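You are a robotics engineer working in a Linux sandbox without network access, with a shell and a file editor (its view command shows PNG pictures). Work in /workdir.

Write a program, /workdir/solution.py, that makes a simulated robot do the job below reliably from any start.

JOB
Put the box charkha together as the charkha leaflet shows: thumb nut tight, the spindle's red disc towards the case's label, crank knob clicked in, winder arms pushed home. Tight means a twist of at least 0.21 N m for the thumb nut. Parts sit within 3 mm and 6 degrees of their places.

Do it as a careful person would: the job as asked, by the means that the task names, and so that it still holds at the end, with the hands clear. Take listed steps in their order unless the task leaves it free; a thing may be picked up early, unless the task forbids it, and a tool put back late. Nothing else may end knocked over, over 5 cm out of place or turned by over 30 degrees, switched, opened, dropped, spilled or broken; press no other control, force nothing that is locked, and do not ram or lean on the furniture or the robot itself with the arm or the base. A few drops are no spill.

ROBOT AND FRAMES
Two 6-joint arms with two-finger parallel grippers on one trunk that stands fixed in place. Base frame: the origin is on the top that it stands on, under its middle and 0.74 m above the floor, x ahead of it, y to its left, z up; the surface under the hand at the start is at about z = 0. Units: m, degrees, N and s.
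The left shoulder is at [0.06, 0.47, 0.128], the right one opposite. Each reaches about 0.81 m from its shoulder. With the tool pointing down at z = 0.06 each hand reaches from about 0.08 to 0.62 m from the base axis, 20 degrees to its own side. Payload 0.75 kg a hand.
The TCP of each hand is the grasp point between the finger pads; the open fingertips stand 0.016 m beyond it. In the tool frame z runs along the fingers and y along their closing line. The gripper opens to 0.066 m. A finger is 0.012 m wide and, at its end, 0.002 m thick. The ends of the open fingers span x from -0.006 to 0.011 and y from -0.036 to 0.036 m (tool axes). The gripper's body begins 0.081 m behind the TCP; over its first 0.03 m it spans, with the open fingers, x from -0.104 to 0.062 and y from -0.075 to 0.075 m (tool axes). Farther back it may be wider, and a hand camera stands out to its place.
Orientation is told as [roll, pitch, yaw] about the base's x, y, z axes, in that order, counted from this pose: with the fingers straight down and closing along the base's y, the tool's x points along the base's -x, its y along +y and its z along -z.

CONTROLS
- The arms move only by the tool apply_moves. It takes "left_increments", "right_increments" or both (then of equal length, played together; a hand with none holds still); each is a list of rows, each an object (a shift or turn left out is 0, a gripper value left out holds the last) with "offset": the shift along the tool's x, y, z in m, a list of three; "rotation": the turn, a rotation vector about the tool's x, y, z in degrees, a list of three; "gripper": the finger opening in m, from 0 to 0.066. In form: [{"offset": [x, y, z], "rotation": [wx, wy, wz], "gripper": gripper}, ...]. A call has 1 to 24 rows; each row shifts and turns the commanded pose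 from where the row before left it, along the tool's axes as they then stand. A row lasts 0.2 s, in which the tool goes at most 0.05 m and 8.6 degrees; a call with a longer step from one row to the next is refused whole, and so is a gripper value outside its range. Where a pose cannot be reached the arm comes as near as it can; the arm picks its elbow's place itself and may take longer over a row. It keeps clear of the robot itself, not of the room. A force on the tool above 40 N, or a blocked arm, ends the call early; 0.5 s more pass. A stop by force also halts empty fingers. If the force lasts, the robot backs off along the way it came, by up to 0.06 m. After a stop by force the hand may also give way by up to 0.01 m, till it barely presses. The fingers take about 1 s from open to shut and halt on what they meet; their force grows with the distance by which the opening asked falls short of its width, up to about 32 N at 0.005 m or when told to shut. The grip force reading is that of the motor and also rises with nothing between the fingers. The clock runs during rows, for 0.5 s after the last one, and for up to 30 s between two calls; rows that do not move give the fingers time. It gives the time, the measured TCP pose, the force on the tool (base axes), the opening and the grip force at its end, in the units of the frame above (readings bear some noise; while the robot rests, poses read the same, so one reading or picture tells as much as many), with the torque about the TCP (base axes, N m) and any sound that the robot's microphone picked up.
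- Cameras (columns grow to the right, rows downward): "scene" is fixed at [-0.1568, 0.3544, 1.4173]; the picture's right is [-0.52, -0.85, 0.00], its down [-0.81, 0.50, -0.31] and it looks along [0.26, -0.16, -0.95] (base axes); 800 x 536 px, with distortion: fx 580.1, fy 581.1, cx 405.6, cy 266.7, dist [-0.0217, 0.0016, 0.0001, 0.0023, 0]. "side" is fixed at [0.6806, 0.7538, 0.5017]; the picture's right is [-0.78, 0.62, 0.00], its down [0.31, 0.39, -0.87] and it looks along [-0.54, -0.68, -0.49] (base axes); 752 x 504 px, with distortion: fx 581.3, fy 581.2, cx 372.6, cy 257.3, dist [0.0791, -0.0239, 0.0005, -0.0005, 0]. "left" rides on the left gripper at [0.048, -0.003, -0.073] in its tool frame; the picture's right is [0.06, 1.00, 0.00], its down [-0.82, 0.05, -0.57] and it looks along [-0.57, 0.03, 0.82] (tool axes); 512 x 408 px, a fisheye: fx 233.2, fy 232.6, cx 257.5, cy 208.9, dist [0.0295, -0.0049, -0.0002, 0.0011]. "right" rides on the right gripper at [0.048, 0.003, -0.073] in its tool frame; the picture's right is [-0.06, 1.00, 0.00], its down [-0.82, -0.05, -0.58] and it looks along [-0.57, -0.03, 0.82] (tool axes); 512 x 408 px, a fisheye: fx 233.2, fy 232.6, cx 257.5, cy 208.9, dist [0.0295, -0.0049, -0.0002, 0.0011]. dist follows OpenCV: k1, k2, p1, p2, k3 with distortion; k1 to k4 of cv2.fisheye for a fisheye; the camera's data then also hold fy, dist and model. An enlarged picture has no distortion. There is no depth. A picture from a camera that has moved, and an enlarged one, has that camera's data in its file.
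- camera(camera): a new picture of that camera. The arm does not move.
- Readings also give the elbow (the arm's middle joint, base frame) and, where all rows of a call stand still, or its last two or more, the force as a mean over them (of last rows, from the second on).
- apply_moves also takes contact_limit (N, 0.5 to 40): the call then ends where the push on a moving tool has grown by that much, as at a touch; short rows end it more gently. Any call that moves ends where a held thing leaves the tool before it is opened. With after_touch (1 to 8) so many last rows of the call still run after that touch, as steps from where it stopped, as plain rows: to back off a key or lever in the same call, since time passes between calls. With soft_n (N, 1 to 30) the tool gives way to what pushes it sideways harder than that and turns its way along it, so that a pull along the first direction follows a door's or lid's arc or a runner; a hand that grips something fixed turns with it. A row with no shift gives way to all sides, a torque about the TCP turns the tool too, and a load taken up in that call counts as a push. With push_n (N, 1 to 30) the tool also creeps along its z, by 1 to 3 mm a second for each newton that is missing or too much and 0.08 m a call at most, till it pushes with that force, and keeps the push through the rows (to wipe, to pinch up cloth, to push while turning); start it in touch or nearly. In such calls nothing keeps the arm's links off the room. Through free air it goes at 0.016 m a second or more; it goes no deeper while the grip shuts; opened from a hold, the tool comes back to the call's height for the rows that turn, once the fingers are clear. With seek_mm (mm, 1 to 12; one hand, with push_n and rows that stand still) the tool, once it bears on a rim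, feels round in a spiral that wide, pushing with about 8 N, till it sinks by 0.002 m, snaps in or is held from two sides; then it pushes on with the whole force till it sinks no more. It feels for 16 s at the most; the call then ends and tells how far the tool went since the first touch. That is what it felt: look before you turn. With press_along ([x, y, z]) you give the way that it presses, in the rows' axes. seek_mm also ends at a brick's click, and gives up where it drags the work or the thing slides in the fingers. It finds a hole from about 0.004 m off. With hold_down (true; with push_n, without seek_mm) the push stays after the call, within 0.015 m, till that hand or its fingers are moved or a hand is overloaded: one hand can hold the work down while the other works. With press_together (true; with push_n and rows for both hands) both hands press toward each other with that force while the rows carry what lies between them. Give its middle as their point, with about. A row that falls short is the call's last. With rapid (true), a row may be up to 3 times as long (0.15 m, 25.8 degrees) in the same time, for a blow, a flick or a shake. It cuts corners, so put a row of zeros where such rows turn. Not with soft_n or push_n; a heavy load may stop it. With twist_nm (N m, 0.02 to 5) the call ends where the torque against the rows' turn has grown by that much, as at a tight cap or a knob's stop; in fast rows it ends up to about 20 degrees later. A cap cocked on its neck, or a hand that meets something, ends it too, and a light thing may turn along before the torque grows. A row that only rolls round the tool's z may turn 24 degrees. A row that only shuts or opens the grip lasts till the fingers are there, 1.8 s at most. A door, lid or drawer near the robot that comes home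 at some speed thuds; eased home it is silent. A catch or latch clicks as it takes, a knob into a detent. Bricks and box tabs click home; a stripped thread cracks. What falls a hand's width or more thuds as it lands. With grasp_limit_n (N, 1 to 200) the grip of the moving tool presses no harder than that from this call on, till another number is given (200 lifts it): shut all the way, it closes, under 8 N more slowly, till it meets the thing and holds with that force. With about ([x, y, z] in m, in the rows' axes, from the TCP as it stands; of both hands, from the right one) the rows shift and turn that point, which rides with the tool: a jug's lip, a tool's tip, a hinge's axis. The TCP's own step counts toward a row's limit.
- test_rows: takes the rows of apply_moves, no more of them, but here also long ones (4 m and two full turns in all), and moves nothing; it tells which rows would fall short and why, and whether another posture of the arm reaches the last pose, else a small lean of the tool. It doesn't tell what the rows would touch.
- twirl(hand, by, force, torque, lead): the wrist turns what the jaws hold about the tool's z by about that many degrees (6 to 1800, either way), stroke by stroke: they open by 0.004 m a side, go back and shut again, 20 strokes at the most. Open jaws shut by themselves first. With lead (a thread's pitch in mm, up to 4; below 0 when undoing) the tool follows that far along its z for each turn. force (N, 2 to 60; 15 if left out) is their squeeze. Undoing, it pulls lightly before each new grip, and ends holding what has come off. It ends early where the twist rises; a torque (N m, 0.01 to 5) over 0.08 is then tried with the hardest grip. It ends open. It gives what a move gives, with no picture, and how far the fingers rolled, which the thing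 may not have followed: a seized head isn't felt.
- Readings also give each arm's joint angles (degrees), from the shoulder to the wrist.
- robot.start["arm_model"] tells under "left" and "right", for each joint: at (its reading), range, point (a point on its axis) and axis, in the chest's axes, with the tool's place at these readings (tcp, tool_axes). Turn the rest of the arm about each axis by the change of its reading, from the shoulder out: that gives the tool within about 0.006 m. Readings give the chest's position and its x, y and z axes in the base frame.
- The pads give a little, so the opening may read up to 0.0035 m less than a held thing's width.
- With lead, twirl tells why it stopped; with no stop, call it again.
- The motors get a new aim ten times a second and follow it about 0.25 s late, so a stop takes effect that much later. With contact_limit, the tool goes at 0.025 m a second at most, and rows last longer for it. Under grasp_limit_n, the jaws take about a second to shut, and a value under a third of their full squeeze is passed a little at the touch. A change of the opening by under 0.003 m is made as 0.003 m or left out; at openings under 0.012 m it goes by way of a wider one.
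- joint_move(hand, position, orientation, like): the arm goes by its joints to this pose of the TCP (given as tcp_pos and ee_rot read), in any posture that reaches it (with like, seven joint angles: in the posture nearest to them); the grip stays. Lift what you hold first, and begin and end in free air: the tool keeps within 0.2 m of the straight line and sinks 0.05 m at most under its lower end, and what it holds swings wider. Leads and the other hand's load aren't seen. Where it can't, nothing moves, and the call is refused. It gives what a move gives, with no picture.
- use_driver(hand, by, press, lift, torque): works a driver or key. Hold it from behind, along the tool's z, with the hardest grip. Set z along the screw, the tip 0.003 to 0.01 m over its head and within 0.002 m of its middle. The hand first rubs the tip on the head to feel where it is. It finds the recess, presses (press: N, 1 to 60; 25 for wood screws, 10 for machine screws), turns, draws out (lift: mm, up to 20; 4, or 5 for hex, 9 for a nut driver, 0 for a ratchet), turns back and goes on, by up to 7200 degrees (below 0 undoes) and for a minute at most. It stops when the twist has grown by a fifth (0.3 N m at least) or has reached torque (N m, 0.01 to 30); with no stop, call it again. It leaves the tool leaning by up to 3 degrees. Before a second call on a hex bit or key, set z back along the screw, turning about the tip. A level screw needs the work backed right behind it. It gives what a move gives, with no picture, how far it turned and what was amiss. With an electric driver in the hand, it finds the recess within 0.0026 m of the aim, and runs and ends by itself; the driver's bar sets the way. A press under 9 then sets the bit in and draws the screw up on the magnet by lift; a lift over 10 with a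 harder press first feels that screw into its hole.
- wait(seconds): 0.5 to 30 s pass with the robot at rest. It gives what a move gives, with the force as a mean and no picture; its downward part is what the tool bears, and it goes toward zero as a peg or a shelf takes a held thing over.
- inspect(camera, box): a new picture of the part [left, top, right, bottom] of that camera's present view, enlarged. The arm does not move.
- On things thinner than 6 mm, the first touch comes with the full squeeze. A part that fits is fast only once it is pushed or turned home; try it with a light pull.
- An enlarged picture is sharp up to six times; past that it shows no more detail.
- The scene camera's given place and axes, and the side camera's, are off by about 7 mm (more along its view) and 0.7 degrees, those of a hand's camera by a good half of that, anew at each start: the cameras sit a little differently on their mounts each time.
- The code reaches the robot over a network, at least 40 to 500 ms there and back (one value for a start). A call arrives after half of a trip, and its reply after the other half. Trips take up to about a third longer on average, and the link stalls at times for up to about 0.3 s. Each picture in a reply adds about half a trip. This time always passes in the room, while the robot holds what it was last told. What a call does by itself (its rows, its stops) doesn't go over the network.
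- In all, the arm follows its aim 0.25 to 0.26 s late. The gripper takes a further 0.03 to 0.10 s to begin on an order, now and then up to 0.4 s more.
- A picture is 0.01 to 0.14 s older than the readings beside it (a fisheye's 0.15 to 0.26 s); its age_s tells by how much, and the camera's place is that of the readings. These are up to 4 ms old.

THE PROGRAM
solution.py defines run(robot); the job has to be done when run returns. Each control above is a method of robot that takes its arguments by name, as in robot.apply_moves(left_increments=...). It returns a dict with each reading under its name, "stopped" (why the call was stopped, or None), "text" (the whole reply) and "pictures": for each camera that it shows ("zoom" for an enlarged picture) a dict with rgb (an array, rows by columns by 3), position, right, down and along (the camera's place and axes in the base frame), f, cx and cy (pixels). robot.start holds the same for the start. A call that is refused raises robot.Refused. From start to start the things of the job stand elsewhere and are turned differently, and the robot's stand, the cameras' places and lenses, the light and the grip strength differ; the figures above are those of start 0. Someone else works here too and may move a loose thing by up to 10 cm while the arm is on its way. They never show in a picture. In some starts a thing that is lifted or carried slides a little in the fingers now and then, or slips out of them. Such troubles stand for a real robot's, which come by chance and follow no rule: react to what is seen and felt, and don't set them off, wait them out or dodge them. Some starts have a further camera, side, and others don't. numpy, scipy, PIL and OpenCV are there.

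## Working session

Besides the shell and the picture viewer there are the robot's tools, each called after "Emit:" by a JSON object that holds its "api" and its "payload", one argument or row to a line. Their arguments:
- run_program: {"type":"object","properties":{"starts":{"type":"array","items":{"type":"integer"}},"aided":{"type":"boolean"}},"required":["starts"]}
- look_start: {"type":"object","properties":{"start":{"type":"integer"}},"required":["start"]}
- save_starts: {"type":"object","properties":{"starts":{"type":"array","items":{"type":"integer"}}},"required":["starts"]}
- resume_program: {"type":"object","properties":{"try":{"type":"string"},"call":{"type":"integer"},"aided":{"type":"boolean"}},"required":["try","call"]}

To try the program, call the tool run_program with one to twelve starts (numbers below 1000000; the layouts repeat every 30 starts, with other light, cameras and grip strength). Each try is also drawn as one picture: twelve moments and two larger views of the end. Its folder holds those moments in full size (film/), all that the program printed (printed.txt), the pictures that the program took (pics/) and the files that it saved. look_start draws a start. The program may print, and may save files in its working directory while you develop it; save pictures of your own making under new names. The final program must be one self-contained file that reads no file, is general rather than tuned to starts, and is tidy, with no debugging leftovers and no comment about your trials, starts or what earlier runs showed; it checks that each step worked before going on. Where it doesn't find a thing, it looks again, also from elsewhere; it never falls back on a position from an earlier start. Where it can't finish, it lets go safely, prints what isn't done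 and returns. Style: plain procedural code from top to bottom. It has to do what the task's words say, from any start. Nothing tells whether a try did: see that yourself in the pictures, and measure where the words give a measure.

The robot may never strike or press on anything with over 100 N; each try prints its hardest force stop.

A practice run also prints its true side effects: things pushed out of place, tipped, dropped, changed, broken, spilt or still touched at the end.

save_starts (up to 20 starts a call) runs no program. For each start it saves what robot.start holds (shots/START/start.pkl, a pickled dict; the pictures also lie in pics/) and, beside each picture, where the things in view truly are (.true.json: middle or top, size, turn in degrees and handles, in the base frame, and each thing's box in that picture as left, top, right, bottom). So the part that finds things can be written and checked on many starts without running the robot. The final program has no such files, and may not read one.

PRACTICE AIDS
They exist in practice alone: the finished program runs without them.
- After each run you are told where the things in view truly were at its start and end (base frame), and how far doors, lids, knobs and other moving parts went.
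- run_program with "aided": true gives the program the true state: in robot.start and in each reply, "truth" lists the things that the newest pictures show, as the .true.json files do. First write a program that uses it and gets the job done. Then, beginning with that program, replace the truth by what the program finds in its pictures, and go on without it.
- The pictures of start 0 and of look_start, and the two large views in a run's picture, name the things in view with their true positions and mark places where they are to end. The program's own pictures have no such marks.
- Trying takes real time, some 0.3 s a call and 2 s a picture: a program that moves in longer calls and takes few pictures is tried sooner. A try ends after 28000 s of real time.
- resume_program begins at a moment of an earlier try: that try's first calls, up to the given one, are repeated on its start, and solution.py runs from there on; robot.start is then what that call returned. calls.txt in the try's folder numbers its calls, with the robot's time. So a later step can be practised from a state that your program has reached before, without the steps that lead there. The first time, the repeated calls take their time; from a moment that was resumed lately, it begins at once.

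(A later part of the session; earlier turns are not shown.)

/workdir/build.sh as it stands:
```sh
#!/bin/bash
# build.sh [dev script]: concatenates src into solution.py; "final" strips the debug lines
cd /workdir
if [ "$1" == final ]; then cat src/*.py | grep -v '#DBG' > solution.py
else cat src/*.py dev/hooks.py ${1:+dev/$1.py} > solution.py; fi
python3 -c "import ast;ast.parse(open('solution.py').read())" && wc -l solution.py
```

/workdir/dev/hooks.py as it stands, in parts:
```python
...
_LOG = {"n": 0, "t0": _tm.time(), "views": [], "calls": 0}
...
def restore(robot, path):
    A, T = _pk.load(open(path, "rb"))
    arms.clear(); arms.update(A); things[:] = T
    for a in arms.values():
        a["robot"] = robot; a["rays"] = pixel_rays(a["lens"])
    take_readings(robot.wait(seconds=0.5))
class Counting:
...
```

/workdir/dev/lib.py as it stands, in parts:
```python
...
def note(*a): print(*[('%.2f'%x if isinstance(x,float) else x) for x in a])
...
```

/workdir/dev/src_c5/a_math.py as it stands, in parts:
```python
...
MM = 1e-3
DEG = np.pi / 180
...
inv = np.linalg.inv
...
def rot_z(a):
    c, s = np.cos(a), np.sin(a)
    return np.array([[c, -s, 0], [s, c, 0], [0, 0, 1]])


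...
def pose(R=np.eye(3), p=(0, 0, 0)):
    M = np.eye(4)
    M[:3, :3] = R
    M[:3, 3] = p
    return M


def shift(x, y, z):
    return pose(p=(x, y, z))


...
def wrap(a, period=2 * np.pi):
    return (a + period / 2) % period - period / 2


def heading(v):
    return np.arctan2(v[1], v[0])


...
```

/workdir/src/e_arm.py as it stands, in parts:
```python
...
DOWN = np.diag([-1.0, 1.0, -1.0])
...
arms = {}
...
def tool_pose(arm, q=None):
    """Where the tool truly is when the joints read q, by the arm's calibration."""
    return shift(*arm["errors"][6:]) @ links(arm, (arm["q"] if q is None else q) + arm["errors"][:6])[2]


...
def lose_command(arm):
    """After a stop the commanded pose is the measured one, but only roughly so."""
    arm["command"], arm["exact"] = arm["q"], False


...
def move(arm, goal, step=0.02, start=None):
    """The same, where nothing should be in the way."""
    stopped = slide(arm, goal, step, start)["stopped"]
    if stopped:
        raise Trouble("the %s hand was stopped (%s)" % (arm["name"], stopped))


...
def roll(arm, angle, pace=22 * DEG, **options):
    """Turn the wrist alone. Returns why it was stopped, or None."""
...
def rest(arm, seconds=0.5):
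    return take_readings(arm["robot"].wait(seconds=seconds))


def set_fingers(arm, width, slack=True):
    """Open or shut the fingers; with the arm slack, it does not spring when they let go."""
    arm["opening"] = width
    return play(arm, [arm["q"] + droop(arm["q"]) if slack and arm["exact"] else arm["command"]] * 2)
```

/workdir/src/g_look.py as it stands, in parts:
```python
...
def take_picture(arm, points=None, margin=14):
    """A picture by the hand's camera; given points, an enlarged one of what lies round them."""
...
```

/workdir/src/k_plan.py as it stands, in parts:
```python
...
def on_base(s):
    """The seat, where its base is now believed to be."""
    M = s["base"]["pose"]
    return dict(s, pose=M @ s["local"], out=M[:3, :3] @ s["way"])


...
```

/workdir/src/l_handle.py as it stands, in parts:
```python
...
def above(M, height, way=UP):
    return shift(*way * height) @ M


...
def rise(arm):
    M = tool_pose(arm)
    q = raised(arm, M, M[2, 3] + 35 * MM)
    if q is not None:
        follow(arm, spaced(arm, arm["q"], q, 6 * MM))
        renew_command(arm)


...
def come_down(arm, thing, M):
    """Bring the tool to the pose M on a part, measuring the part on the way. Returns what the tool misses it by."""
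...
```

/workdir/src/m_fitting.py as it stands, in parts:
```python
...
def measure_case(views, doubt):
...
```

Emit:
{"api": "run_program", "payload": {
  "starts": [32,33,34,35,37,38]
}}

```text
start 32: the program ran to its end; ended at 579 s after 390 calls; force stops 0; side effects: bc knob is still touched; picture: runs/023_start32/film.png
truly, at the start (base frame, m): brass bush middle [0.375, 0.163, 0.006], turned -159.0 degrees; brass bush middle [0.338, -0.199, 0.006], turned -8.0 degrees; large wheel middle [0.077, -0.21, 0.016], turned 87.0 degrees; small wheel middle [0.446, -0.251, 0.02], turned -6.0 degrees; spindle holder middle [0.499, 0.315, 0.023], turned -48.0 degrees; spindle middle [0.395, 0.024, 0.021], turned 171.0 degrees; winder hub middle [0.403, 0.433, 0.021], turned -21.0 degrees; winder arm middle [0.083, 0.074, 0.02], turned 168.0 degrees; winder arm middle [0.337, 0.264, 0.02], turned -28.0 degrees; winder arm middle [0.183, 0.293, 0.02], turned 48.0 degrees; winder arm middle [0.31, 0.392, 0.02], turned -149.0 degrees; crank knob middle [0.46, 0.094, 0.009], turned -40.0 degrees; thumb nut middle [0.251, -0.232, 0.009], turned -37.0 degrees; spindle rest middle [0.392, 0.005, 0.013], turned -99.0 degrees; knob block middle [0.44, -0.095, 0.01], turned -90.0 degrees; charkha case middle [0.25, 0.03, 0.043], turned -90.0 degrees
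truly, at the end (base frame, m): brass bush middle [0.252, 0.035, 0.023], turned -175.0 degrees; brass bush middle [0.248, -0.092, 0.023], turned -26.0 degrees; large wheel middle [0.248, -0.092, 0.045], turned -142.0 degrees; small wheel middle [0.251, 0.035, 0.049], turned 52.0 degrees; spindle holder middle [0.254, 0.142, 0.04], turned -92.0 degrees; spindle middle [0.236, 0.169, 0.052], turned -91.0 degrees; winder hub middle [0.403, 0.433, 0.021], turned -21.0 degrees; winder arm middle [0.083, 0.074, 0.02], turned 168.0 degrees; winder arm middle [0.337, 0.264, 0.02], turned -28.0 degrees; winder arm middle [0.183, 0.293, 0.02], turned 48.0 degrees; winder arm middle [0.31, 0.392, 0.02], turned -149.0 degrees; crank knob middle [0.304, 0.453, 0.266], turned 76.0 degrees; thumb nut middle [0.254, 0.121, 0.037], turned -163.0 degrees; dobby lag middle [0.285, -0.422, 0.009], turned 0.0 degrees; dobby lag middle [0.285, -0.478, 0.009], turned 0.0 degrees; dobby lag middle [0.285, -0.534, 0.009], turned 0.0 degrees
Mishap: the thumb nut is not held as it should be
Mishap: the thumb nut is not fast
Mishap: the crank knob sits badly in the fingers
Mishap: there is no place to put the crank knob down
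Mishap: there is no place to put the crank knob down
Mishap: there is no place to put the crank knob down
Mishap: there is no place to put the crank knob down
Mishap: there is no place to put the crank knob down
Mishap: there is no place to put the crank knob down
Mishap: there is no place to put the crank knob down
Mishap: there is no place to put the crank knob down
Mishap: there is no place to put the crank knob down
Not done: crank knob, winder hub, winder arm

start 33: the program ran to its end; ended at 1873 s after 1194 calls; force stops 0; side effects: none; picture: runs/023_start33/film.png
truly, at the start (base frame, m): brass bush middle [0.102, 0.082, 0.006], turned -164.0 degrees; brass bush middle [0.36, -0.263, 0.006], turned 119.0 degrees; large wheel middle [0.166, -0.304, 0.016], turned -20.0 degrees; small wheel middle [0.512, -0.282, 0.02], turned 145.0 degrees; spindle holder middle [0.416, 0.274, 0.023], turned 1.0 degrees; spindle middle [0.4, 0.051, 0.021], turned 160.0 degrees; winder hub middle [0.295, 0.343, 0.021], turned 171.0 degrees; winder arm middle [0.063, 0.204, 0.02], turned -41.0 degrees; winder arm middle [0.175, 0.371, 0.02], turned -144.0 degrees; winder arm middle [0.406, 0.181, 0.02], turned 145.0 degrees; winder arm middle [0.093, 0.309, 0.02], turned 81.0 degrees; crank knob middle [0.465, 0.012, 0.009], turned -12.0 degrees; thumb nut middle [0.364, -0.167, 0.009], turned -107.0 degrees; knob block middle [0.44, -0.095, 0.01], turned -90.0 degrees; spindle rest middle [0.394, 0.032, 0.013], turned -110.0 degrees; charkha case middle [0.25, 0.03, 0.043], turned -90.0 degrees
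truly, at the end (base frame, m): brass bush middle [0.253, 0.052, 0.023], turned -90.0 degrees; brass bush middle [0.251, -0.074, 0.023], turned 148.0 degrees; large wheel middle [0.251, -0.074, 0.045], turned -140.0 degrees; small wheel middle [0.253, 0.053, 0.049], turned 80.0 degrees; spindle holder middle [0.255, 0.16, 0.04], turned -91.0 degrees; spindle middle [0.235, 0.186, 0.052], turned -91.0 degrees; winder hub middle [0.253, 0.053, 0.09], turned 91.0 degrees; winder arm middle [0.253, 0.104, 0.111], turned 90.0 degrees; winder arm middle [0.407, 0.3, 0.02], turned 150.0 degrees; winder arm middle [0.253, 0.001, 0.111], turned -91.0 degrees; winder arm middle [0.305, 0.052, 0.111], turned -1.0 degrees; crank knob middle [0.214, -0.105, 0.052], turned 95.0 degrees; thumb nut middle [0.255, 0.139, 0.037], turned -69.0 degrees; dobby lag middle [0.285, -0.478, 0.009], turned 0.0 degrees; dobby lag middle [0.285, -0.422, 0.009], turned 0.0 degrees; dobby lag middle [0.285, -0.534, 0.009], turned 0.0 degrees
Mishap: the case is not seen clearly
Mishap: the case is not seen clearly
Mishap: the case is not seen clearly
Mishap: the case is not seen clearly
Mishap: the case is not seen clearly
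Mishap: the case is not seen clearly
Mishap: the case is not seen clearly
Mishap: the case is not seen clearly
Mishap: the case is not seen clearly
Mishap: the case is not seen clearly
Mishap: the case is not seen clearly
Not done: winder arm

start 34: the program ran to its end; ended at 3154 s after 2284 calls; force stops 0; side effects: none; picture: runs/023_start34/film.png
truly, at the start (base frame, m): brass bush middle [0.368, -0.251, 0.006], turned 103.0 degrees; brass bush middle [0.43, -0.131, 0.006], turned -152.0 degrees; large wheel middle [0.121, -0.291, 0.016], turned -63.0 degrees; small wheel middle [0.454, -0.298, 0.02], turned -169.0 degrees; spindle holder middle [0.244, 0.295, 0.023], turned 21.0 degrees; spindle middle [0.395, 0.072, 0.021], turned 158.0 degrees; winder hub middle [0.499, 0.294, 0.021], turned 37.0 degrees; winder arm middle [0.112, -0.016, 0.02], turned 97.0 degrees; winder arm middle [0.237, 0.383, 0.02], turned -30.0 degrees; winder arm middle [0.072, 0.321, 0.02], turned -39.0 degrees; winder arm middle [0.355, 0.365, 0.02], turned -14.0 degrees; crank knob middle [0.406, -0.044, 0.009], turned 93.0 degrees; thumb nut middle [0.366, -0.183, 0.009], turned -168.0 degrees; spindle rest middle [0.388, 0.054, 0.013], turned -112.0 degrees; knob block middle [0.436, -0.069, 0.01], turned -94.0 degrees; charkha case middle [0.25, 0.03, 0.043], turned -90.0 degrees
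truly, at the end (base frame, m): brass bush middle [0.25, -0.074, 0.023], turned 127.0 degrees; brass bush middle [0.253, 0.053, 0.023], turned -129.0 degrees; large wheel middle [0.251, -0.073, 0.045], turned -140.0 degrees; small wheel middle [0.253, 0.053, 0.049], turned 26.0 degrees; spindle holder middle [0.256, 0.161, 0.04], turned -91.0 degrees; spindle middle [0.238, 0.187, 0.052], turned -91.0 degrees; winder hub middle [0.253, 0.053, 0.09], turned -146.0 degrees; winder arm middle [0.224, 0.097, 0.111], turned 124.0 degrees; winder arm middle [0.396, 0.303, 0.02], turned -30.0 degrees; winder arm middle [0.072, 0.321, 0.02], turned -39.0 degrees; winder arm middle [0.282, 0.01, 0.111], turned -56.0 degrees; crank knob middle [0.214, -0.104, 0.052], turned -91.0 degrees; thumb nut middle [0.255, 0.139, 0.037], turned -157.0 degrees; dobby lag middle [0.285, -0.478, 0.009], turned 0.0 degrees; dobby lag middle [0.285, -0.422, 0.009], turned 0.0 degrees; dobby lag middle [0.285, -0.534, 0.009], turned 0.0 degrees
Mishap: the left hand was stopped on its way (stopped in row 6 (left hand): the held thing left the tool; the commanded pose is now the measured one)
Mishap: the thumb nut sits askew in the fingers
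Mishap: the right hand was stopped (stopped in row 4 (right hand): the held thing left the tool; the commanded pose is now the measured one)
Mishap: the winder hub does not sit where it should
Mishap: the fingers miss the winder arm
Mishap: the winder arm does not go on
Mishap: the winder arm does not go on
Mishap: the winder arm does not go on
Mishap: the winder arm does not go on
Mishap: the winder arm does not go on
Mishap: the winder arm does not go on
Mishap: the winder arm does not go on
Mishap: the winder arm does not go on
Mishap: the winder hub is not seen clearly
Mishap: the winder arm does not go on
Not done: winder arm

start 35: the program ran to its end; ended at 1999 s after 1342 calls; force stops 0; side effects: none; picture: runs/023_start35/film.png
truly, at the start (base frame, m): brass bush middle [0.179, 0.113, 0.006], turned 154.0 degrees; brass bush middle [0.429, -0.056, 0.006], turned 122.0 degrees; large wheel middle [0.132, -0.223, 0.016], turned 6.0 degrees; small wheel middle [0.364, -0.27, 0.02], turned 103.0 degrees; spindle holder middle [0.465, 0.398, 0.023], turned 5.0 degrees; spindle middle [0.421, 0.103, 0.021], turned -179.0 degrees; winder hub middle [0.028, 0.281, 0.021], turned -121.0 degrees; winder arm middle [0.125, 0.031, 0.02], turned 130.0 degrees; winder arm middle [0.447, 0.3, 0.02], turned -135.0 degrees; winder arm middle [0.142, 0.294, 0.02], turned -126.0 degrees; winder arm middle [0.363, 0.397, 0.02], turned 81.0 degrees; crank knob middle [0.515, 0.19, 0.009], turned 116.0 degrees; thumb nut middle [0.435, -0.143, 0.009], turned 21.0 degrees; knob block middle [0.49, -0.045, 0.01], turned -90.0 degrees; charkha case middle [0.3, 0.08, 0.043], turned -90.0 degrees; spindle rest middle [0.422, 0.083, 0.013], turned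 -89.0 degrees
truly, at the end (base frame, m): brass bush middle [0.3, -0.025, 0.023], turned -170.0 degrees; brass bush middle [0.301, 0.102, 0.023], turned 37.0 degrees; large wheel middle [0.3, -0.025, 0.045], turned -141.0 degrees; small wheel middle [0.301, 0.102, 0.049], turned 127.0 degrees; spindle holder middle [0.301, 0.21, 0.04], turned -90.0 degrees; spindle middle [0.282, 0.235, 0.052], turned -90.0 degrees; winder hub middle [0.301, 0.102, 0.09], turned -91.0 degrees; winder arm middle [0.353, 0.102, 0.111], turned 0.0 degrees; winder arm middle [0.302, 0.154, 0.111], turned 89.0 degrees; winder arm middle [0.3, 0.05, 0.111], turned -90.0 degrees; winder arm middle [0.462, 0.254, 0.02], turned 149.0 degrees; crank knob middle [0.263, -0.055, 0.052], turned 4.0 degrees; thumb nut middle [0.301, 0.188, 0.037], turned 13.0 degrees; dobby lag middle [0.335, -0.428, 0.009], turned 0.0 degrees; dobby lag middle [0.335, -0.484, 0.009], turned 0.0 degrees; dobby lag middle [0.335, -0.372, 0.009], turned 0.0 degrees
Mishap: the brass bush is not where it was
Mishap: the crank knob does not go on
Mishap: the winder arm does not sit where it should
Mishap: the case is not seen clearly
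Mishap: the case is not seen clearly
Mishap: the case is not seen clearly
Mishap: the case is not seen clearly
Mishap: the case is not seen clearly
Mishap: the case is not seen clearly
Mishap: the case is not seen clearly
Mishap: the case is not seen clearly
Mishap: the case is not seen clearly
Mishap: the case is not seen clearly
Not done: winder arm

start 37: the program ran to its end; ended at 860 s after 539 calls; force stops 0; side effects: none; picture: runs/023_start37/film.png
truly, at the start (base frame, m): brass bush middle [0.333, -0.242, 0.006], turned 48.0 degrees; brass bush middle [0.465, -0.026, 0.006], turned -18.0 degrees; large wheel middle [0.093, -0.268, 0.016], turned 164.0 degrees; small wheel middle [0.504, -0.317, 0.02], turned 152.0 degrees; spindle holder middle [0.402, 0.204, 0.023], turned 11.0 degrees; spindle middle [0.423, 0.063, 0.021], turned -158.0 degrees; winder hub middle [0.481, 0.391, 0.021], turned 8.0 degrees; winder arm middle [0.095, 0.164, 0.02], turned -133.0 degrees; winder arm middle [0.105, 0.269, 0.02], turned -134.0 degrees; winder arm middle [0.281, 0.384, 0.02], turned -20.0 degrees; winder arm middle [0.114, 0.002, 0.02], turned 129.0 degrees; crank knob middle [0.438, -0.138, 0.009], turned 0.0 degrees; thumb nut middle [0.37, -0.055, 0.009], turned 141.0 degrees; knob block middle [0.44, -0.095, 0.01], turned -90.0 degrees; charkha case middle [0.25, 0.03, 0.043], turned -90.0 degrees; spindle rest middle [0.431, 0.045, 0.013], turned -68.0 degrees
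truly, at the end (base frame, m): brass bush middle [0.333, -0.242, 0.006], turned 48.0 degrees; brass bush middle [0.465, -0.026, 0.006], turned -18.0 degrees; large wheel middle [0.093, -0.268, 0.016], turned 164.0 degrees; small wheel middle [0.504, -0.317, 0.02], turned 152.0 degrees; spindle holder middle [0.332, 0.164, 0.04], turned -101.0 degrees; spindle middle [0.426, 0.063, 0.021], turned -163.0 degrees; winder hub middle [0.481, 0.391, 0.021], turned 8.0 degrees; winder arm middle [0.095, 0.164, 0.02], turned -133.0 degrees; winder arm middle [0.105, 0.269, 0.02], turned -134.0 degrees; winder arm middle [0.281, 0.384, 0.02], turned -20.0 degrees; winder arm middle [0.114, 0.002, 0.02], turned 129.0 degrees; crank knob middle [0.438, -0.138, 0.009], turned 0.0 degrees; thumb nut middle [0.329, 0.142, 0.037], turned 61.0 degrees; dobby lag middle [0.285, -0.478, 0.009], turned 0.0 degrees; dobby lag middle [0.285, -0.422, 0.009], turned 0.0 degrees; dobby lag middle [0.285, -0.534, 0.009], turned 0.0 degrees
Mishap: the thumb nut is not held as it should be
Mishap: the thumb nut is not fast
Mishap: the thumb nut is not held as it should be
Mishap: the case is not seen clearly
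Mishap: the case is not seen clearly
Mishap: the left hand was stopped on its way (stopped in row 7 (left hand): the held thing left the tool; the commanded pose is now the measured one)
Mishap: the thumb nut is not to be found
Mishap: the thumb nut is not to be found
Mishap: the thumb nut is not to be found
Mishap: the thumb nut is not to be found
Not done: thumb nut, spindle, brass bush, small wheel, large wheel, crank knob, winder hub, winder arm

start 38: the program ran to its end; ended at 684 s after 362 calls; force stops 0; side effects: none; picture: runs/023_start38/film.png
truly, at the start (base frame, m): brass bush middle [0.459, 0.097, 0.006], turned 6.0 degrees; brass bush middle [0.368, -0.113, 0.006], turned 13.0 degrees; large wheel middle [0.256, -0.308, 0.016], turned 22.0 degrees; small wheel middle [0.513, -0.3, 0.02], turned 64.0 degrees; spindle holder middle [0.402, 0.187, 0.023], turned -4.0 degrees; spindle middle [0.377, 0.065, 0.021], turned -169.0 degrees; winder hub middle [0.496, 0.407, 0.021], turned 163.0 degrees; winder arm middle [0.322, 0.393, 0.02], turned -142.0 degrees; winder arm middle [0.223, 0.319, 0.02], turned -165.0 degrees; winder arm middle [0.412, 0.276, 0.02], turned 176.0 degrees; winder arm middle [0.311, 0.286, 0.02], turned -99.0 degrees; crank knob middle [0.37, -0.042, 0.009], turned 129.0 degrees; thumb nut middle [0.375, -0.294, 0.009], turned 107.0 degrees; charkha case middle [0.25, 0.03, 0.043], turned -90.0 degrees; spindle rest middle [0.382, 0.045, 0.013], turned -79.0 degrees; knob block middle [0.44, -0.095, 0.01], turned -90.0 degrees
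truly, at the end (base frame, m): brass bush middle [0.256, 0.05, 0.023], turned 51.0 degrees; brass bush middle [0.251, -0.076, 0.023], turned 44.0 degrees; large wheel middle [0.252, -0.076, 0.045], turned -162.0 degrees; small wheel middle [0.255, 0.051, 0.049], turned -88.0 degrees; spindle holder middle [0.257, 0.158, 0.04], turned -92.0 degrees; spindle middle [0.238, 0.184, 0.052], turned -92.0 degrees; winder hub middle [0.496, 0.407, 0.021], turned 163.0 degrees; winder arm middle [0.322, 0.393, 0.02], turned -142.0 degrees; winder arm middle [0.223, 0.319, 0.02], turned -165.0 degrees; winder arm middle [0.412, 0.276, 0.02], turned 176.0 degrees; winder arm middle [0.311, 0.286, 0.02], turned -99.0 degrees; crank knob middle [0.171, -0.396, 0.009], turned 52.0 degrees; thumb nut middle [0.257, 0.136, 0.037], turned 148.0 degrees; dobby lag middle [0.285, -0.422, 0.009], turned 0.0 degrees; dobby lag middle [0.285, -0.478, 0.009], turned 0.0 degrees; dobby lag middle [0.285, -0.534, 0.009], turned 0.0 degrees
Mishap: the crank knob sits badly in the fingers
Mishap: there is no place to put the crank knob down
Mishap: there is no place to put the crank knob down
Mishap: there is no place to put the crank knob down
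Mishap: there is no place to put the crank knob down
Mishap: there is no place to put the crank knob down
Mishap: there is no place to put the crank knob down
Mishap: there is no place to put the crank knob down
Mishap: there is no place to put the crank knob down
Mishap: there is no place to put the crank knob down
Mishap: the right hand was stopped on its way (stopped in row 13 (right hand): the held thing left the tool; the commanded pose is now the measured one)
Not done: crank knob, winder hub, winder arm
```

```bash
cd /workdir/runs; grep -A32 "fetched thumb" 023_start37/log.txt | grep -v settle | cut -c1-170 | head -64; echo; grep -A22 "fetched thumb" 023_start32/log.txt | grep  "slip on\|stroke\|twists\|TROUBLE\|cut short" | cut -c1-170
```

```text
[p43 390s c117] MARK fetched thumb nut cpu 22
[p45 407s c121]   grip thumb nut 0.72 [ 0.41  0.   -0.59] [-0.08  1.35 -0.16] w 26.60
[p46 410s c122]   case 0.87 [ 1.38 -0.22  0.21] [ 0.09  0.66 -0.06]
[p46 410s c122]   change [ 0.9  -0.3  -0.18] [ 0.69 -1.09  0.22]
[p48 438s c130]   grip thumb nut 0.69 [ 0.09 -0.04 -0.12] [ 0.01 -0.01 -0.01] w 26.60
[p48 438s c130]   case 0.87 [-0.25  0.35 -0.02] [-0.07 -0.2  -0.07]
[p48 438s c130]   change [-0.13  0.25 -0.14] [-0.19 -0.11  0.09]
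[p48 445s c131]   slip on 7.85 [-0.21  0.17  6.45] [-0.2  0.4  3.9]
[p48 470s c136]     stroke [ 0.07 -0.81  2.66] 0.04 26.90
[p48 497s c140]     stroke [ 0.06 -0.81  2.16] 0.02 27.00
[p48 523s c144]     stroke [ 0.08 -0.07  1.64] 0.09 26.90
[p48 554s c148]     stroke [-0.   -0.14  0.99] 0.06 27.00
[p48 588s c152]     stroke [-0.09  0.53  0.84] 0.05 27.00
[p48 618s c156]     stroke [-0.67  0.52  0.84] 0.04 26.40
[p48 648s c160]     stroke [-0.61  0.14  0.61] 0.05 27.00
[p48 687s c175]   twists [ 0.   -0.03  0.05  0.09  0.12  0.14  0.19  0.25  0.15  0.22  0.22  0.18  0.19  0.04] 0.05
[p48 687s c175]     stroke [2.19 2.18 2.15] 0.05 26.60
[p48 692s c176] TROUBLE the thumb nut is not held as it should be
[p48 692s c176] MARK trouble cpu 22
[p49 706s c181]   case 0.75 [ 5.23 -4.37  0.04] [-0.48  0.01 -1.08]
[p50 709s c182]   part thumb nut 0.26 [ 0.5  -1.51  5.11] [ 0.2   0.03 -0.  ]
[p50 709s c182]   part thumb nut 0.36 [ 0.17 -2.48  3.58] [ 2.89 -0.97 -0.22]
[p50 709s c182]   part thumb nut 0.41 [ 0.99 -2.07 -0.96] [ 4.4  -1.06 -0.05]
[p50 709s c182]   part thumb nut 0.21 [ 0.79 -0.78 -3.34] [ 4.02 -0.32  0.21]
[p50 709s c182] SEATED thumb nut 0.36 [-1.11 -2.26  7.55] [ 2.05 -2.26 -0.2 ]
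[p52 720s c186]   case 0.92 [-1.23 -7.22 -0.35] [ 0.43 -0.02 -0.42]
[p53 723s c187]   part thumb nut 0.87 [ 0.15 -0.04  0.45] [0.09 0.07 0.01]
[p53 723s c187] SEATED thumb nut 0.87 [ 0.11 -0.11  0.45] [0.11 0.02 0.01]
[p53 723s c187] TROUBLE the thumb nut is not fast
[p53 723s c187] MARK trouble cpu 23
--
[p59 880s c228] MARK fetched thumb nut cpu 26
[p61 895s c232]   grip thumb nut 0.61 [-0.19 -0.05  1.14] [-0.28  4.85 -0.04] w 27.00
[p62 898s c233]   case 0.19 [ 2.68 -2.75  5.34] [ 0.31 -0.03  0.18]
[p62 898s c233] TROUBLE the case is not seen clearly
[p62 898s c233] MARK trouble cpu 26
[p62 907s c235] cut short left stopped in row 7 (left hand): the held thing left the tool; the commanded pose is now the measured one []
[p62 907s c235] TROUBLE the left hand was stopped on its way (stopped in row 7 (left hand): the held thing left the tool; the commanded pose is now the measured one)
[p62 907s c235] MARK trouble cpu 26
[p64 937s c243] case again [np.float64(0.07930268141440071), np.float64(0.8881845488740191)] [0.08 0.07 0.  ]
[p86 1091s c290] cut short left None ["left hand out of reach, approached as far as the arm can: row 19 (row 19: the arm would meet the robot's body; short by 0.028 m and
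[p86 1093s c291] cut short left None ["left hand out of reach, approached as far as the arm can: row 1 (row 1: the arm would meet the robot's body; short by 0.01 m and 5.
[p86 1095s c292] cut short left None ["left hand out of reach, approached as far as the arm can: row 1 (row 1: the arm would meet the robot's body; short by 0.003 m and 2
[p97 1169s c316] TROUBLE the thumb nut is not to be found
[p97 1169s c316] MARK trouble cpu 32
[p119 1321s c364] cut short left None ["left hand out of reach, approached as far as the arm can: row 19 (row 19: the arm would meet the robot's body; short by 0.025 m an
[p119 1322s c365] cut short left None ["left hand out of reach, approached as far as the arm can: row 1 (row 1: the arm would meet the robot's body; short by 0.008 m and 
[p119 1323s c366] cut short left None ["left hand out of reach, approached as far as the arm can: row 1 (row 1: the arm would meet the robot's body; short by 0.011 m and 
[p130 1384s c390] TROUBLE the thumb nut is not to be found
[p130 1384s c390] MARK trouble cpu 37
[p152 1531s c438] cut short left None ["left hand out of reach, approached as far as the arm can: row 19 (row 19: the arm would meet the robot's body; short by 0.028 m an
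[p152 1532s c439] cut short left None ["left hand out of reach, approached as far as the arm can: row 1 (row 1: the arm would meet the robot's body; short by 0.009 m and 
[p152 1534s c440] cut short left None ["left hand out of reach, approached as far as the arm can: row 1 (row 1: the arm would meet the robot's body; short by 0.005 m and 
[p163 1609s c464] TROUBLE the thumb nut is not to be found
[p163 1609s c464] MARK trouble cpu 43
[p185 1782s c512] cut short left None ["left hand out of reach, approached as far as the arm can: row 19 (row 19: the arm would meet the robot's body; short by 0.024 m an
[p185 1783s c513] cut short left None ["left hand out of reach, approached as far as the arm can: row 1 (row 1: the arm would meet the robot's body; short by 0.01 m and 6
[p185 1785s c514] cut short left None ["left hand out of reach, approached as far as the arm can: row 1 (row 1: the arm would meet the robot's body; short by 0.005 m and 
[p196 1868s c538] TROUBLE the thumb nut is not to be found
[p196 1868s c538] MARK trouble cpu 48
[p196 1873s c539] END cpu 48

[p48 391s c131]   slip on 7.38 [-0.24  0.19  6.92] [ 0.7 -0.5  5.7]
[p48 413s c136]     stroke [ 0.31 -1.19  1.94] 0.08 26.80
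[p48 437s c140]     stroke [-0.03 -0.69  1.1 ] 0.05 26.80
[p48 462s c144]     stroke [-0.49  0.71  0.64] 0.02 26.50
[p48 487s c148]     stroke [0.02 0.81 0.14] 0.08 27.00
[p48 511s c152]     stroke [-0.17  0.8  -0.04] 0.03 26.50
[p48 539s c156]     stroke [-0.04  0.8  -0.32] -0.02 26.80
[p48 566s c160]     stroke [-0.07  0.72 -0.45] 0.12 27.00
[p48 589s c168]   twists [0.   0.17 0.22 0.18 0.21 0.15 0.04] 0.07
[p48 589s c168]     stroke [1.64 2.65 0.33] 0.12 26.30
[p48 593s c169] TROUBLE the thumb nut is not held as it should be
```

```bash
cd /workdir/runs; for s in 32 33 34 35 37 38; do echo "== $s"; grep "twists" 023_start$s/log.txt | cut -c1-170; c=$(grep -m1 twists 023_start$s/log.txt | sed 's/.* c\([0-9]*\)\].*/\1/'); grep -A24 "^## $((c-3)) " 023_start$s/replies.txt | grep "gripper_force" | tr '\n' ' '; echo; done; grep -A14 "is not fast" 023_start32/log.txt | cut -c1-150; cat 023_start32/printed.txt | head -5; ls 023_start32 | grep -v ck_
```

```text
== 32
[p48 589s c168]   twists [0.   0.17 0.22 0.18 0.21 0.15 0.04] 0.07
[p54 653s c195]   twists [0.   0.15 0.22 0.28 0.25 0.15 0.13] 0.08
left_gripper_force: 25.9 right_gripper_force: 0.0 
== 33
[p48 628s c170]   twists [ 0.    0.17  0.29  0.29  0.31  0.26  0.24  0.22 -0.02] 0.06
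left_gripper_force: 32.9 right_gripper_force: 0.0 
== 34
[p59 848s c213]   twists [0.   0.18 0.24 0.27 0.26 0.22 0.22 0.15 0.01] 0.07
left_gripper_force: 22.1 right_gripper_force: 0.0 
== 35
[p48 607s c163]   twists [ 0.    0.12  0.09 -0.03] 0.06
[p48 622s c169]   twists [0.   0.17 0.23 0.36 0.36] 0.06
left_gripper_force: 33.4 right_gripper_force: 0.0 
== 37
[p48 687s c175]   twists [ 0.   -0.03  0.05  0.09  0.12  0.14  0.19  0.25  0.15  0.22  0.22  0.18  0.19  0.04] 0.05
[p54 770s c204]   twists [ 0.   -0.07 -0.04  0.   -0.07  0.09  0.1   0.07 -0.08] 0.08
left_gripper_force: 23.9 right_gripper_force: 0.0 
== 38
[p48 744s c173]   twists [0.   0.11 0.07 0.17 0.17 0.22 0.23 0.28 0.28 0.32 0.2  0.07] 0.07
left_gripper_force: 29.1 right_gripper_force: 0.0 
[p53 620s c180] TROUBLE the thumb nut is not fast
[p53 620s c180] MARK trouble cpu 21
[p54 629s c183]   look thumb nut [np.float64(0.64)] [-0.04 -0.35 -1.26] [0.01 0.01 0.14]
[p54 631s c184]     settle [-0.14  0.09 -0.78] 0.28 [-0.12  0.12 -0.01  0.24  0.02 -0.1 ]
[p54 633s c185]   at grasp [-1.07 -0.35 -0.61]
[p54 653s c195]   twists [0.   0.15 0.22 0.28 0.25 0.15 0.13] 0.08
[p55 662s c200]   case 0.88 [-0.66 -4.89  0.04] [ 0.53 -0.46 -0.62]
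[p56 664s c201]   part thumb nut 0.83 [ 0.29 -0.16  0.38] [0.  0.1 0. ]
[p56 664s c201] SEATED thumb nut 0.83 [0.07 0.32 0.38] [-0.09 -0.03  0.  ]
[p56 664s c201] MARK fitted thumb nut cpu 21
[p56 665s c201] plan spindle 0.30 left goal width 13.50 depth 0.00 least 3.00 tilt 0.00
[p57 673s c204]   look spindle [np.float64(0.73), np.float64(0.36)] [-0.37 -2.58  0.35] [ 1.23  0.12 -0.4 ]
[p57 676s c205]     settle [-0.42  0.99 -2.85] 0.43 [-0.01  0.2   0.17  0.09  0.04 -0.1 ]
[p57 679s c206]     settle [ 0.51 -0.43  0.24] 0.24 [ 0.04  0.05 -0.15 -0.08 -0.05 -0.12]
[p57 682s c207]   at grasp [-0.24 -0.19 -1.99]
Mishap: the thumb nut is not held as it should be
Mishap: the thumb nut is not fast
Mishap: the crank knob sits badly in the fingers
Mishap: there is no place to put the crank knob down
Mishap: there is no place to put the crank knob down
calls.txt
film
film.png
fits.pks
log.txt
pics
printed.txt
replies.txt
solution.py
views.pks
```

```bash
cd /workdir/runs; python3 - <<'E'
import re
def calls(run):
    out={}
    for b in open(run+'/replies.txt').read().split('## ')[1:]:
        n=int(b.split()[0]); d={'head':b.split('\n')[0]}
        for l in b.split('\n')[1:]:
            if ': ' in l:
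                k,v=l.split(': ',1)
                try: d[k]=eval(v)
                except Exception: d[k]=v
        out[n]=d
    return out
open('/workdir/dev/rep.py','w').write(__import__('inspect').getsource(calls) if 0 else '''def calls(run):
    out={}
    for b in open('/workdir/runs/'+run+'/replies.txt').read().split('## ')[1:]:
        n=int(b.split()[0]); d={'head':b.split('\\n')[0]}
        for l in b.split('\\n')[1:]:
            if ': ' in l:
                k,v=l.split(': ',1)
                try: d[k]=eval(v)
                except Exception: d[k]=v
        out[n]=d
    return out
''')
for run,a,b in (('023_start37',160,176),('023_start32',160,169)):
    C=calls(run)
    for n in range(a,b+1):
        d=C[n]; h='left' if 'left_inc' in d['head'] else 'right'
        print(n,d['head'].split('{')[1][:42],d[h+'_tcp_pos'],d[h+'_contact_force'],d[h+'_ft_torque'][2],d[h+'_grip_width'],d[h+'_gripper_force'],d[h+'_joint angles'][-1])
E
```

```text
160 'left_increments': 2} [0.2476, 0.1435, 0.0571] [-0.3, -0.7, 2.5] 0.04 0.027 24.1 159.6
161 'left_increments': 23, 'twist_nm': 0.15} [0.2475, 0.144, 0.0569] [0.4, -1.0, -0.6] -0.15 0.0269 24.3 40.8
162 'left_increments': 2} [0.2474, 0.1438, 0.0569] [-0.5, -0.2, -5.3] -0.05 0.0269 23.6 41.4
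163 'left_increments': 1} [0.2471, 0.1438, 0.0574] [-0.9, 0.7, -4.3] 0.02 0.0269 23.6 39.0
164 'left_increments': 1} [0.2475, 0.1439, 0.0574] [0.0, -0.3, -3.4] 0.1 0.0266 23.7 36.3
165 'left_increments': 1} [0.2474, 0.1439, 0.0574] [1.0, -1.1, -2.9] 0.14 0.0264 24.5 33.3
166 'left_increments': 1} [0.2476, 0.1439, 0.0574] [0.0, 0.4, -2.1] 0.17 0.0264 23.5 30.5
167 'left_increments': 1} [0.2478, 0.1438, 0.0575] [-0.3, 0.1, -4.4] 0.19 0.0264 24.2 27.3
168 'left_increments': 1} [0.2488, 0.1437, 0.0579] [0.5, -0.8, -2.6] 0.24 0.0264 24.1 24.0
169 'left_increments': 1} [0.2488, 0.1439, 0.0582] [-0.1, 0.7, -3.2] 0.3 0.0264 24.5 21.0
170 'left_increments': 1} [0.2494, 0.1442, 0.0582] [-0.3, -1.5, -4.3] 0.2 0.0266 24.4 18.2
171 'left_increments': 1} [0.2492, 0.1444, 0.0584] [-0.7, 0.3, -4.4] 0.27 0.0266 23.8 15.3
172 'left_increments': 1} [0.2503, 0.1448, 0.0585] [1.3, 1.4, -2.9] 0.27 0.0267 23.9 12.5
173 'left_increments': 1} [0.25, 0.1452, 0.0586] [1.1, -0.4, -4.2] 0.23 0.0269 23.3 9.5
174 'left_increments': 1} [0.2508, 0.1451, 0.0587] [0.8, 2.3, -3.3] 0.24 0.0269 23.6 6.5
175 'left_increments': 1} [0.2503, 0.1455, 0.0586] [-0.4, 2.4, -3.7] 0.09 0.0266 23.9 3.0
176 'left_increments': 12, 'twist_nm': 0.15} [0.2548, 0.1486, 0.0593] [0.5, 0.0, 0.1] -0.04 0.0 17.5 -59.3
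160 'left_increments': 2} [0.256, 0.1404, 0.0505] [-0.8, -0.4, 0.6] -0.04 0.027 25.9 159.8
161 'left_increments': 23, 'twist_nm': 0.15} [0.2567, 0.1422, 0.0504] [-1.1, 0.6, 0.0] -0.2 0.0265 25.8 35.8
162 'left_increments': 2} [0.2567, 0.1422, 0.0503] [0.2, 0.9, -5.3] -0.06 0.0263 25.9 35.9
163 'left_increments': 1} [0.2572, 0.1421, 0.0507] [-0.5, 1.0, -4.2] 0.23 0.0263 26.0 34.1
164 'left_increments': 1} [0.2573, 0.1419, 0.0509] [0.5, 1.9, -4.8] 0.29 0.0265 26.4 31.3
165 'left_increments': 1} [0.2573, 0.142, 0.051] [1.5, 1.4, -4.4] 0.25 0.0265 25.9 28.0
166 'left_increments': 1} [0.2574, 0.1422, 0.0512] [-0.4, 2.1, -4.5] 0.27 0.0265 26.3 25.3
167 'left_increments': 1} [0.2576, 0.1422, 0.0512] [1.0, 2.1, -4.5] 0.22 0.0265 26.6 22.1
168 'left_increments': 1} [0.2577, 0.1424, 0.0513] [0.0, 2.7, -4.7] 0.11 0.0263 25.6 18.8
169 'left_increments': 13, 'twist_nm': 0.15} [0.2604, 0.1436, 0.0523] [1.1, 3.0, -1.7] 0.02 0.0 17.4 -49.0
```

```bash
cd /workdir; cat > dev/x_b.py <<'E'
def run(robot):
    robot = Counting(robot)
    _LOG["calls"] = 160; restore(robot, "/workdir/runs/023_start37/ck_176.pkl")
    L = arms["left"]; nut = L["held"]; lose_command(L); L["opening"] = L["told"] = 0
    def truth():
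        r = robot.camera(camera="left")
        t = [t for t in (r["truth"]["things"] if isinstance(r["truth"], dict) else r["truth"]) if t["name"] == "thumb nut"]
        return t[0] if t else {}
    note(truth())
    def yaw(): return truth().get("yaw")
    roll(L, -135 * DEG, 14 * DEG, twist_nm=0.15); note("seated", L["torque"][2], yaw(), L["q"][5] / DEG)
    y0 = yaw()
    def regrip(padx, tipz, q5):
        L["held"] = None
        set_fingers(L, 40); rise(L)
        s = on_base(nut["seat"]); nut["pose"] = s["pose"]
        R = tool_pose(L, np.r_[L["q"][:5], q5 * DEG])[:3, 0]
        M = nut["pose"] @ pose(rot_z(heading(-R) - heading(nut["pose"][:, 0])) @ DOWN) @ shift(-padx * MM, 0, -(16 + tipz) * MM)
        move(L, above(M, 35 * MM)); rest(L); measure_case([take_picture(L)], 2)
        M = shift(*(on_base(nut["seat"])["pose"] - s["pose"])[:3, 3]) @ M; nut["pose"] = on_base(nut["seat"])["pose"]
        off = come_down(L, nut, M); set_fingers(L, 0)
        return off
    for padx, tipz, pace in ((0, 4, 3), (3, 3, 3), (3, 3, 12), (0, 4, 12), (5, 3, 3), (3, 7, 3), (3, 3, 0), (0, 4, 0)):
        off = regrip(padx, tipz, 40)
        y = yaw(); back = wrap((y0 + 8 - y) * DEG)
        roll(L, -abs(back) - 4 * DEG, 6 * DEG); note("  loosened", y, yaw(), L["torque"][2], L["width"])
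        off = regrip(padx, tipz, 0)
        out = [(yaw(), L["width"])]
        for k in range(3):
            p0 = tool_pose(L)
            if pace: roll(L, 23.9 * DEG, pace * DEG); tq = [L["torque"][2]]
            else: tq = [(roll(L, 4 * DEG), L["torque"][2])[1] for _ in range(6)]
            out.append((yaw(), np.round(tq, 2).tolist(), round(L["width"], 1), np.round((inv(p0) @ tool_pose(L))[:3, 3] / MM, 1).tolist()))
            if L["width"] < 20: break
        note("VAR", padx, tipz, pace, off / MM, out)
E
./build.sh x_b
```

```text
2337 solution.py
```

Emit:
{"api": "resume_program", "payload": {
  "try": "023_start37",
  "call": 160,
  "aided": true
}}

```text
start 37: the program crashed; ended at 296 s after 6 calls; force stops 0; side effects: none; picture: runs/024_start37/film.png
truly, at the start (base frame, m): brass bush middle [0.333, -0.242, 0.006], turned 48.0 degrees; brass bush middle [0.465, -0.026, 0.006], turned -18.0 degrees; large wheel middle [0.093, -0.268, 0.016], turned 164.0 degrees; small wheel middle [0.504, -0.317, 0.02], turned 152.0 degrees; spindle holder middle [0.402, 0.204, 0.023], turned 11.0 degrees; spindle middle [0.423, 0.063, 0.021], turned -158.0 degrees; winder hub middle [0.481, 0.391, 0.021], turned 8.0 degrees; winder arm middle [0.095, 0.164, 0.02], turned -133.0 degrees; winder arm middle [0.105, 0.269, 0.02], turned -134.0 degrees; winder arm middle [0.281, 0.384, 0.02], turned -20.0 degrees; winder arm middle [0.114, 0.002, 0.02], turned 129.0 degrees; crank knob middle [0.438, -0.138, 0.009], turned 0.0 degrees; thumb nut middle [0.37, -0.055, 0.009], turned 141.0 degrees; knob block middle [0.44, -0.095, 0.01], turned -90.0 degrees; charkha case middle [0.25, 0.03, 0.043], turned -90.0 degrees; spindle rest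 middle [0.431, 0.045, 0.013], turned -68.0 degrees
truly, at the end (base frame, m): brass bush middle [0.333, -0.242, 0.006], turned 48.0 degrees; brass bush middle [0.465, -0.026, 0.006], turned -18.0 degrees; large wheel middle [0.093, -0.268, 0.016], turned 164.0 degrees; small wheel middle [0.504, -0.317, 0.02], turned 152.0 degrees; spindle holder middle [0.249, 0.162, 0.04], turned -90.0 degrees; spindle middle [0.423, 0.063, 0.021], turned -158.0 degrees; winder hub middle [0.481, 0.391, 0.021], turned 8.0 degrees; winder arm middle [0.095, 0.164, 0.02], turned -133.0 degrees; winder arm middle [0.105, 0.269, 0.02], turned -134.0 degrees; winder arm middle [0.281, 0.384, 0.02], turned -20.0 degrees; winder arm middle [0.114, 0.002, 0.02], turned 129.0 degrees; crank knob middle [0.438, -0.138, 0.009], turned 0.0 degrees; thumb nut middle [0.249, 0.139, 0.038], turned -66.0 degrees; charkha case middle [0.25, 0.031, 0.043], turned -90.0 degrees; spindle rest middle [0.431, 0.045, 0.013], turned -68.0 degrees; dobby lag middle [0.285, -0.478, 0.009], turned 0.0 degrees
Traceback (most recent call last):
  File "solution.py", line 2326, in run
    off = regrip(padx, tipz, 40)
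  File "solution.py", line 2321, in regrip
    move(L, above(M, 35 * MM)); rest(L); measure_case([take_picture(L)], 2)
    ~~~~^^^^^^^^^^^^^^^^^^^^^^
  File "solution.py", line 696, in move
    stopped = slide(arm, goal, step, start)["stopped"]
              ~~~~~^^^^^^^^^^^^^^^^^^^^^^^^
  File "solution.py", line 690, in slide
    raise Trouble("a straight move is out of reach")
<run_path>.Trouble: a straight move is out of reach
```

```bash
cd /workdir; cut -c1-400 runs/024_start37/log.txt; grep "joint angles" runs/024_start37/replies.txt | grep left | tail -5; grep "^##" runs/024_start37/replies.txt
```

```text
[p0 357s c162] {'name': 'thumb nut', 'centre': [0.249, 0.139, 0.038], 'size': [0.028, 0.028, 0.017], 'yaw': -82.0, 'tilt': 0, 'foot_top_z': [0.029, 0.046]}
[p0 362s c164] seated -0.08 -66.00 -175.33
left_joint angles: [57.5, 11.5, 0.0, 109.4, 5.8, 59.0, 159.6]
left_joint angles: [57.4, 11.5, 0.0, 109.4, 6.0, 59.0, 175.2]
left_joint angles: [57.0, 11.5, 0.0, 109.4, 6.3, 58.9, 175.2]
## 161 wait {'seconds': 0.5}
## 163 apply_moves {'left_increments': 10, 'twist_nm': 0.15}
## 166 apply_moves {'left_increments': 2}
```

```bash
cd /workdir; python3 - <<'E'
s=open('dev/x_b.py').read()
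s=s.replace("roll(L, -135 * DEG, 14","roll(L, 200 * DEG, 14").replace("back = wrap((y0 + 8 - y) * DEG)","back = wrap((y0 + 4 - y) * DEG)")
open('dev/x_b.py','w').write(s)
E
./build.sh x_b
```

```text
2337 solution.py
```

Emit:
{"api": "resume_program", "payload": {
  "try": "023_start37",
  "call": 160,
  "aided": true
}}

```text
start 37: the program ran to its end; ended at 640 s after 296 calls; force stops 0; side effects: bc nut is still touched; picture: runs/025_start37/film.png
truly, at the start (base frame, m): brass bush middle [0.333, -0.242, 0.006], turned 48.0 degrees; brass bush middle [0.465, -0.026, 0.006], turned -18.0 degrees; large wheel middle [0.093, -0.268, 0.016], turned 164.0 degrees; small wheel middle [0.504, -0.317, 0.02], turned 152.0 degrees; spindle holder middle [0.402, 0.204, 0.023], turned 11.0 degrees; spindle middle [0.423, 0.063, 0.021], turned -158.0 degrees; winder hub middle [0.481, 0.391, 0.021], turned 8.0 degrees; winder arm middle [0.095, 0.164, 0.02], turned -133.0 degrees; winder arm middle [0.105, 0.269, 0.02], turned -134.0 degrees; winder arm middle [0.281, 0.384, 0.02], turned -20.0 degrees; winder arm middle [0.114, 0.002, 0.02], turned 129.0 degrees; crank knob middle [0.438, -0.138, 0.009], turned 0.0 degrees; thumb nut middle [0.37, -0.055, 0.009], turned 141.0 degrees; knob block middle [0.44, -0.095, 0.01], turned -90.0 degrees; charkha case middle [0.25, 0.03, 0.043], turned -90.0 degrees; spindle rest middle [0.431, 0.045, 0.013], turned -68.0 degrees
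truly, at the end (base frame, m): brass bush middle [0.333, -0.242, 0.006], turned 48.0 degrees; brass bush middle [0.465, -0.026, 0.006], turned -18.0 degrees; large wheel middle [0.093, -0.268, 0.016], turned 164.0 degrees; small wheel middle [0.504, -0.317, 0.02], turned 152.0 degrees; spindle holder middle [0.246, 0.146, 0.04], turned -91.0 degrees; spindle middle [0.423, 0.063, 0.021], turned -158.0 degrees; winder hub middle [0.481, 0.391, 0.021], turned 8.0 degrees; winder arm middle [0.095, 0.164, 0.02], turned -133.0 degrees; winder arm middle [0.105, 0.269, 0.02], turned -134.0 degrees; winder arm middle [0.281, 0.384, 0.02], turned -20.0 degrees; winder arm middle [0.114, 0.002, 0.02], turned 129.0 degrees; crank knob middle [0.438, -0.138, 0.009], turned 0.0 degrees; thumb nut middle [0.247, 0.123, 0.037], turned 153.0 degrees; charkha case middle [0.246, 0.015, 0.043], turned -90.0 degrees; spindle rest middle [0.431, 0.045, 0.013], turned -68.0 degrees; dobby lag middle [0.285, -0.478, 0.009], turned 0.0 degrees
```

```bash
cd /workdir; grep "seated\|loosened\|VAR" runs/025_start37/log.txt | cut -c1-330
```

```text
[p0 11s c164] seated -0.18 167.00 -40.59
[p2 33s c180]   loosened 167.00 167.00 -0.15 26.60
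[p4 63s c198] VAR 0 4 3 [ 1.12 -0.37  0.44] [(167.0, 26.4), (157.0, [0.23], 26.7, [1.4, 1.2, -0.3]), (157.0, [-0.05], 24.2, [3.0, 3.2, 0.3]), (157.0, [-0.03], 0.0, [2.0, 3.2, -0.2])]
[p6 89s c214]   loosened 157.00 173.00 -0.12 26.60
[p8 124s c232] VAR 3 3 3 [ 0.05 -0.13 -0.99] [(173.0, 26.9), (161.0, [0.13], 27.0, [0.8, -1.0, 0.2]), (156.0, [0.26], 27.0, [-1.4, -1.7, -0.2]), (156.0, [0.3], 26.6, [-1.0, -2.2, -0.1])]
[p10 146s c246]   loosened 156.00 171.00 -0.11 26.60
[p12 176s c265] VAR 3 3 12 [-0.19 -0.37 -0.12] [(171.0, 26.9), (160.0, [0.14], 27.2, [0.2, -1.2, -0.0]), (157.0, [0.27], 27.0, [-1.2, -1.7, 0.1]), (156.0, [0.38], 26.7, [-0.5, -1.7, -0.1])]
[p14 197s c279]   loosened 156.00 169.00 -0.08 26.60
[p16 227s c297] VAR 0 4 12 [-0.55 -0.58 -0.8 ] [(169.0, 26.599999999999998), (156.0, [0.34], 27.0, [2.0, 0.7, -0.1]), (155.0, [0.14], 25.0, [0.6, 2.6, -0.3]), (156.0, [-0.04], 0.0, [4.2, 5.2, 0.3])]
[p18 248s c312]   loosened 156.00 172.00 -0.16 26.60
[p20 280s c330] VAR 5 3 3 [-0.31 -0.78 -0.06] [(172.0, 27.0), (163.0, [0.13], 26.9, [-0.1, -2.3, -0.0]), (158.0, [0.27], 27.0, [-0.2, -0.7, -0.2]), (157.0, [-0.02], 24.5, [-2.6, -3.6, 0.2])]
[p22 304s c344]   loosened 157.00 170.00 -0.08 26.60
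[p24 339s c362] VAR 3 7 3 [-1.   -0.15  0.3 ] [(170.0, 26.9), (160.0, [0.16], 27.0, [0.1, -1.3, 0.2]), (156.0, [0.31], 27.0, [-0.9, -1.6, -0.1]), (155.0, [0.31], 26.4, [-0.9, -1.4, -0.1])]
[p26 365s c376]   loosened 155.00 172.00 -0.11 26.60
[p28 433s c409] VAR 3 3 0 [-0.71 -0.22  0.38] [(172.0, 26.9), (160.0, [0.15, 0.23, 0.31, 0.29, 0.21, 0.16], 27.0, [0.5, -1.2, -0.3]), (156.0, [0.11, 0.15, 0.25, 0.37, 0.39, 0.32], 27.0, [-0.8, -1.8, -0.2]), (155.0, [0.21, 0.19, 0.15, 0.06, 0.22, 0.3], 26.6, [-1.2, -1.7, 0.3])]
[p30 465s c423]   loosened 155.00 171.00 -0.11 26.40
[p32 538s c456] VAR 0 4 0 [-0.07 -0.56  0.09] [(172.0, 26.9), (160.0, [0.17, 0.19, 0.29, 0.28, 0.21, 0.17], 27.0, [-0.2, 0.0, -0.2]), (154.0, [0.15, 0.07, 0.25, 0.33, 0.39, 0.34], 26.9, [0.7, 0.2, -0.0]), (153.0, [0.33, 0.27, 0.16, 0.15, 0.25, 0.27], 26.2, [4.6, 2.2, -0.2])]
```

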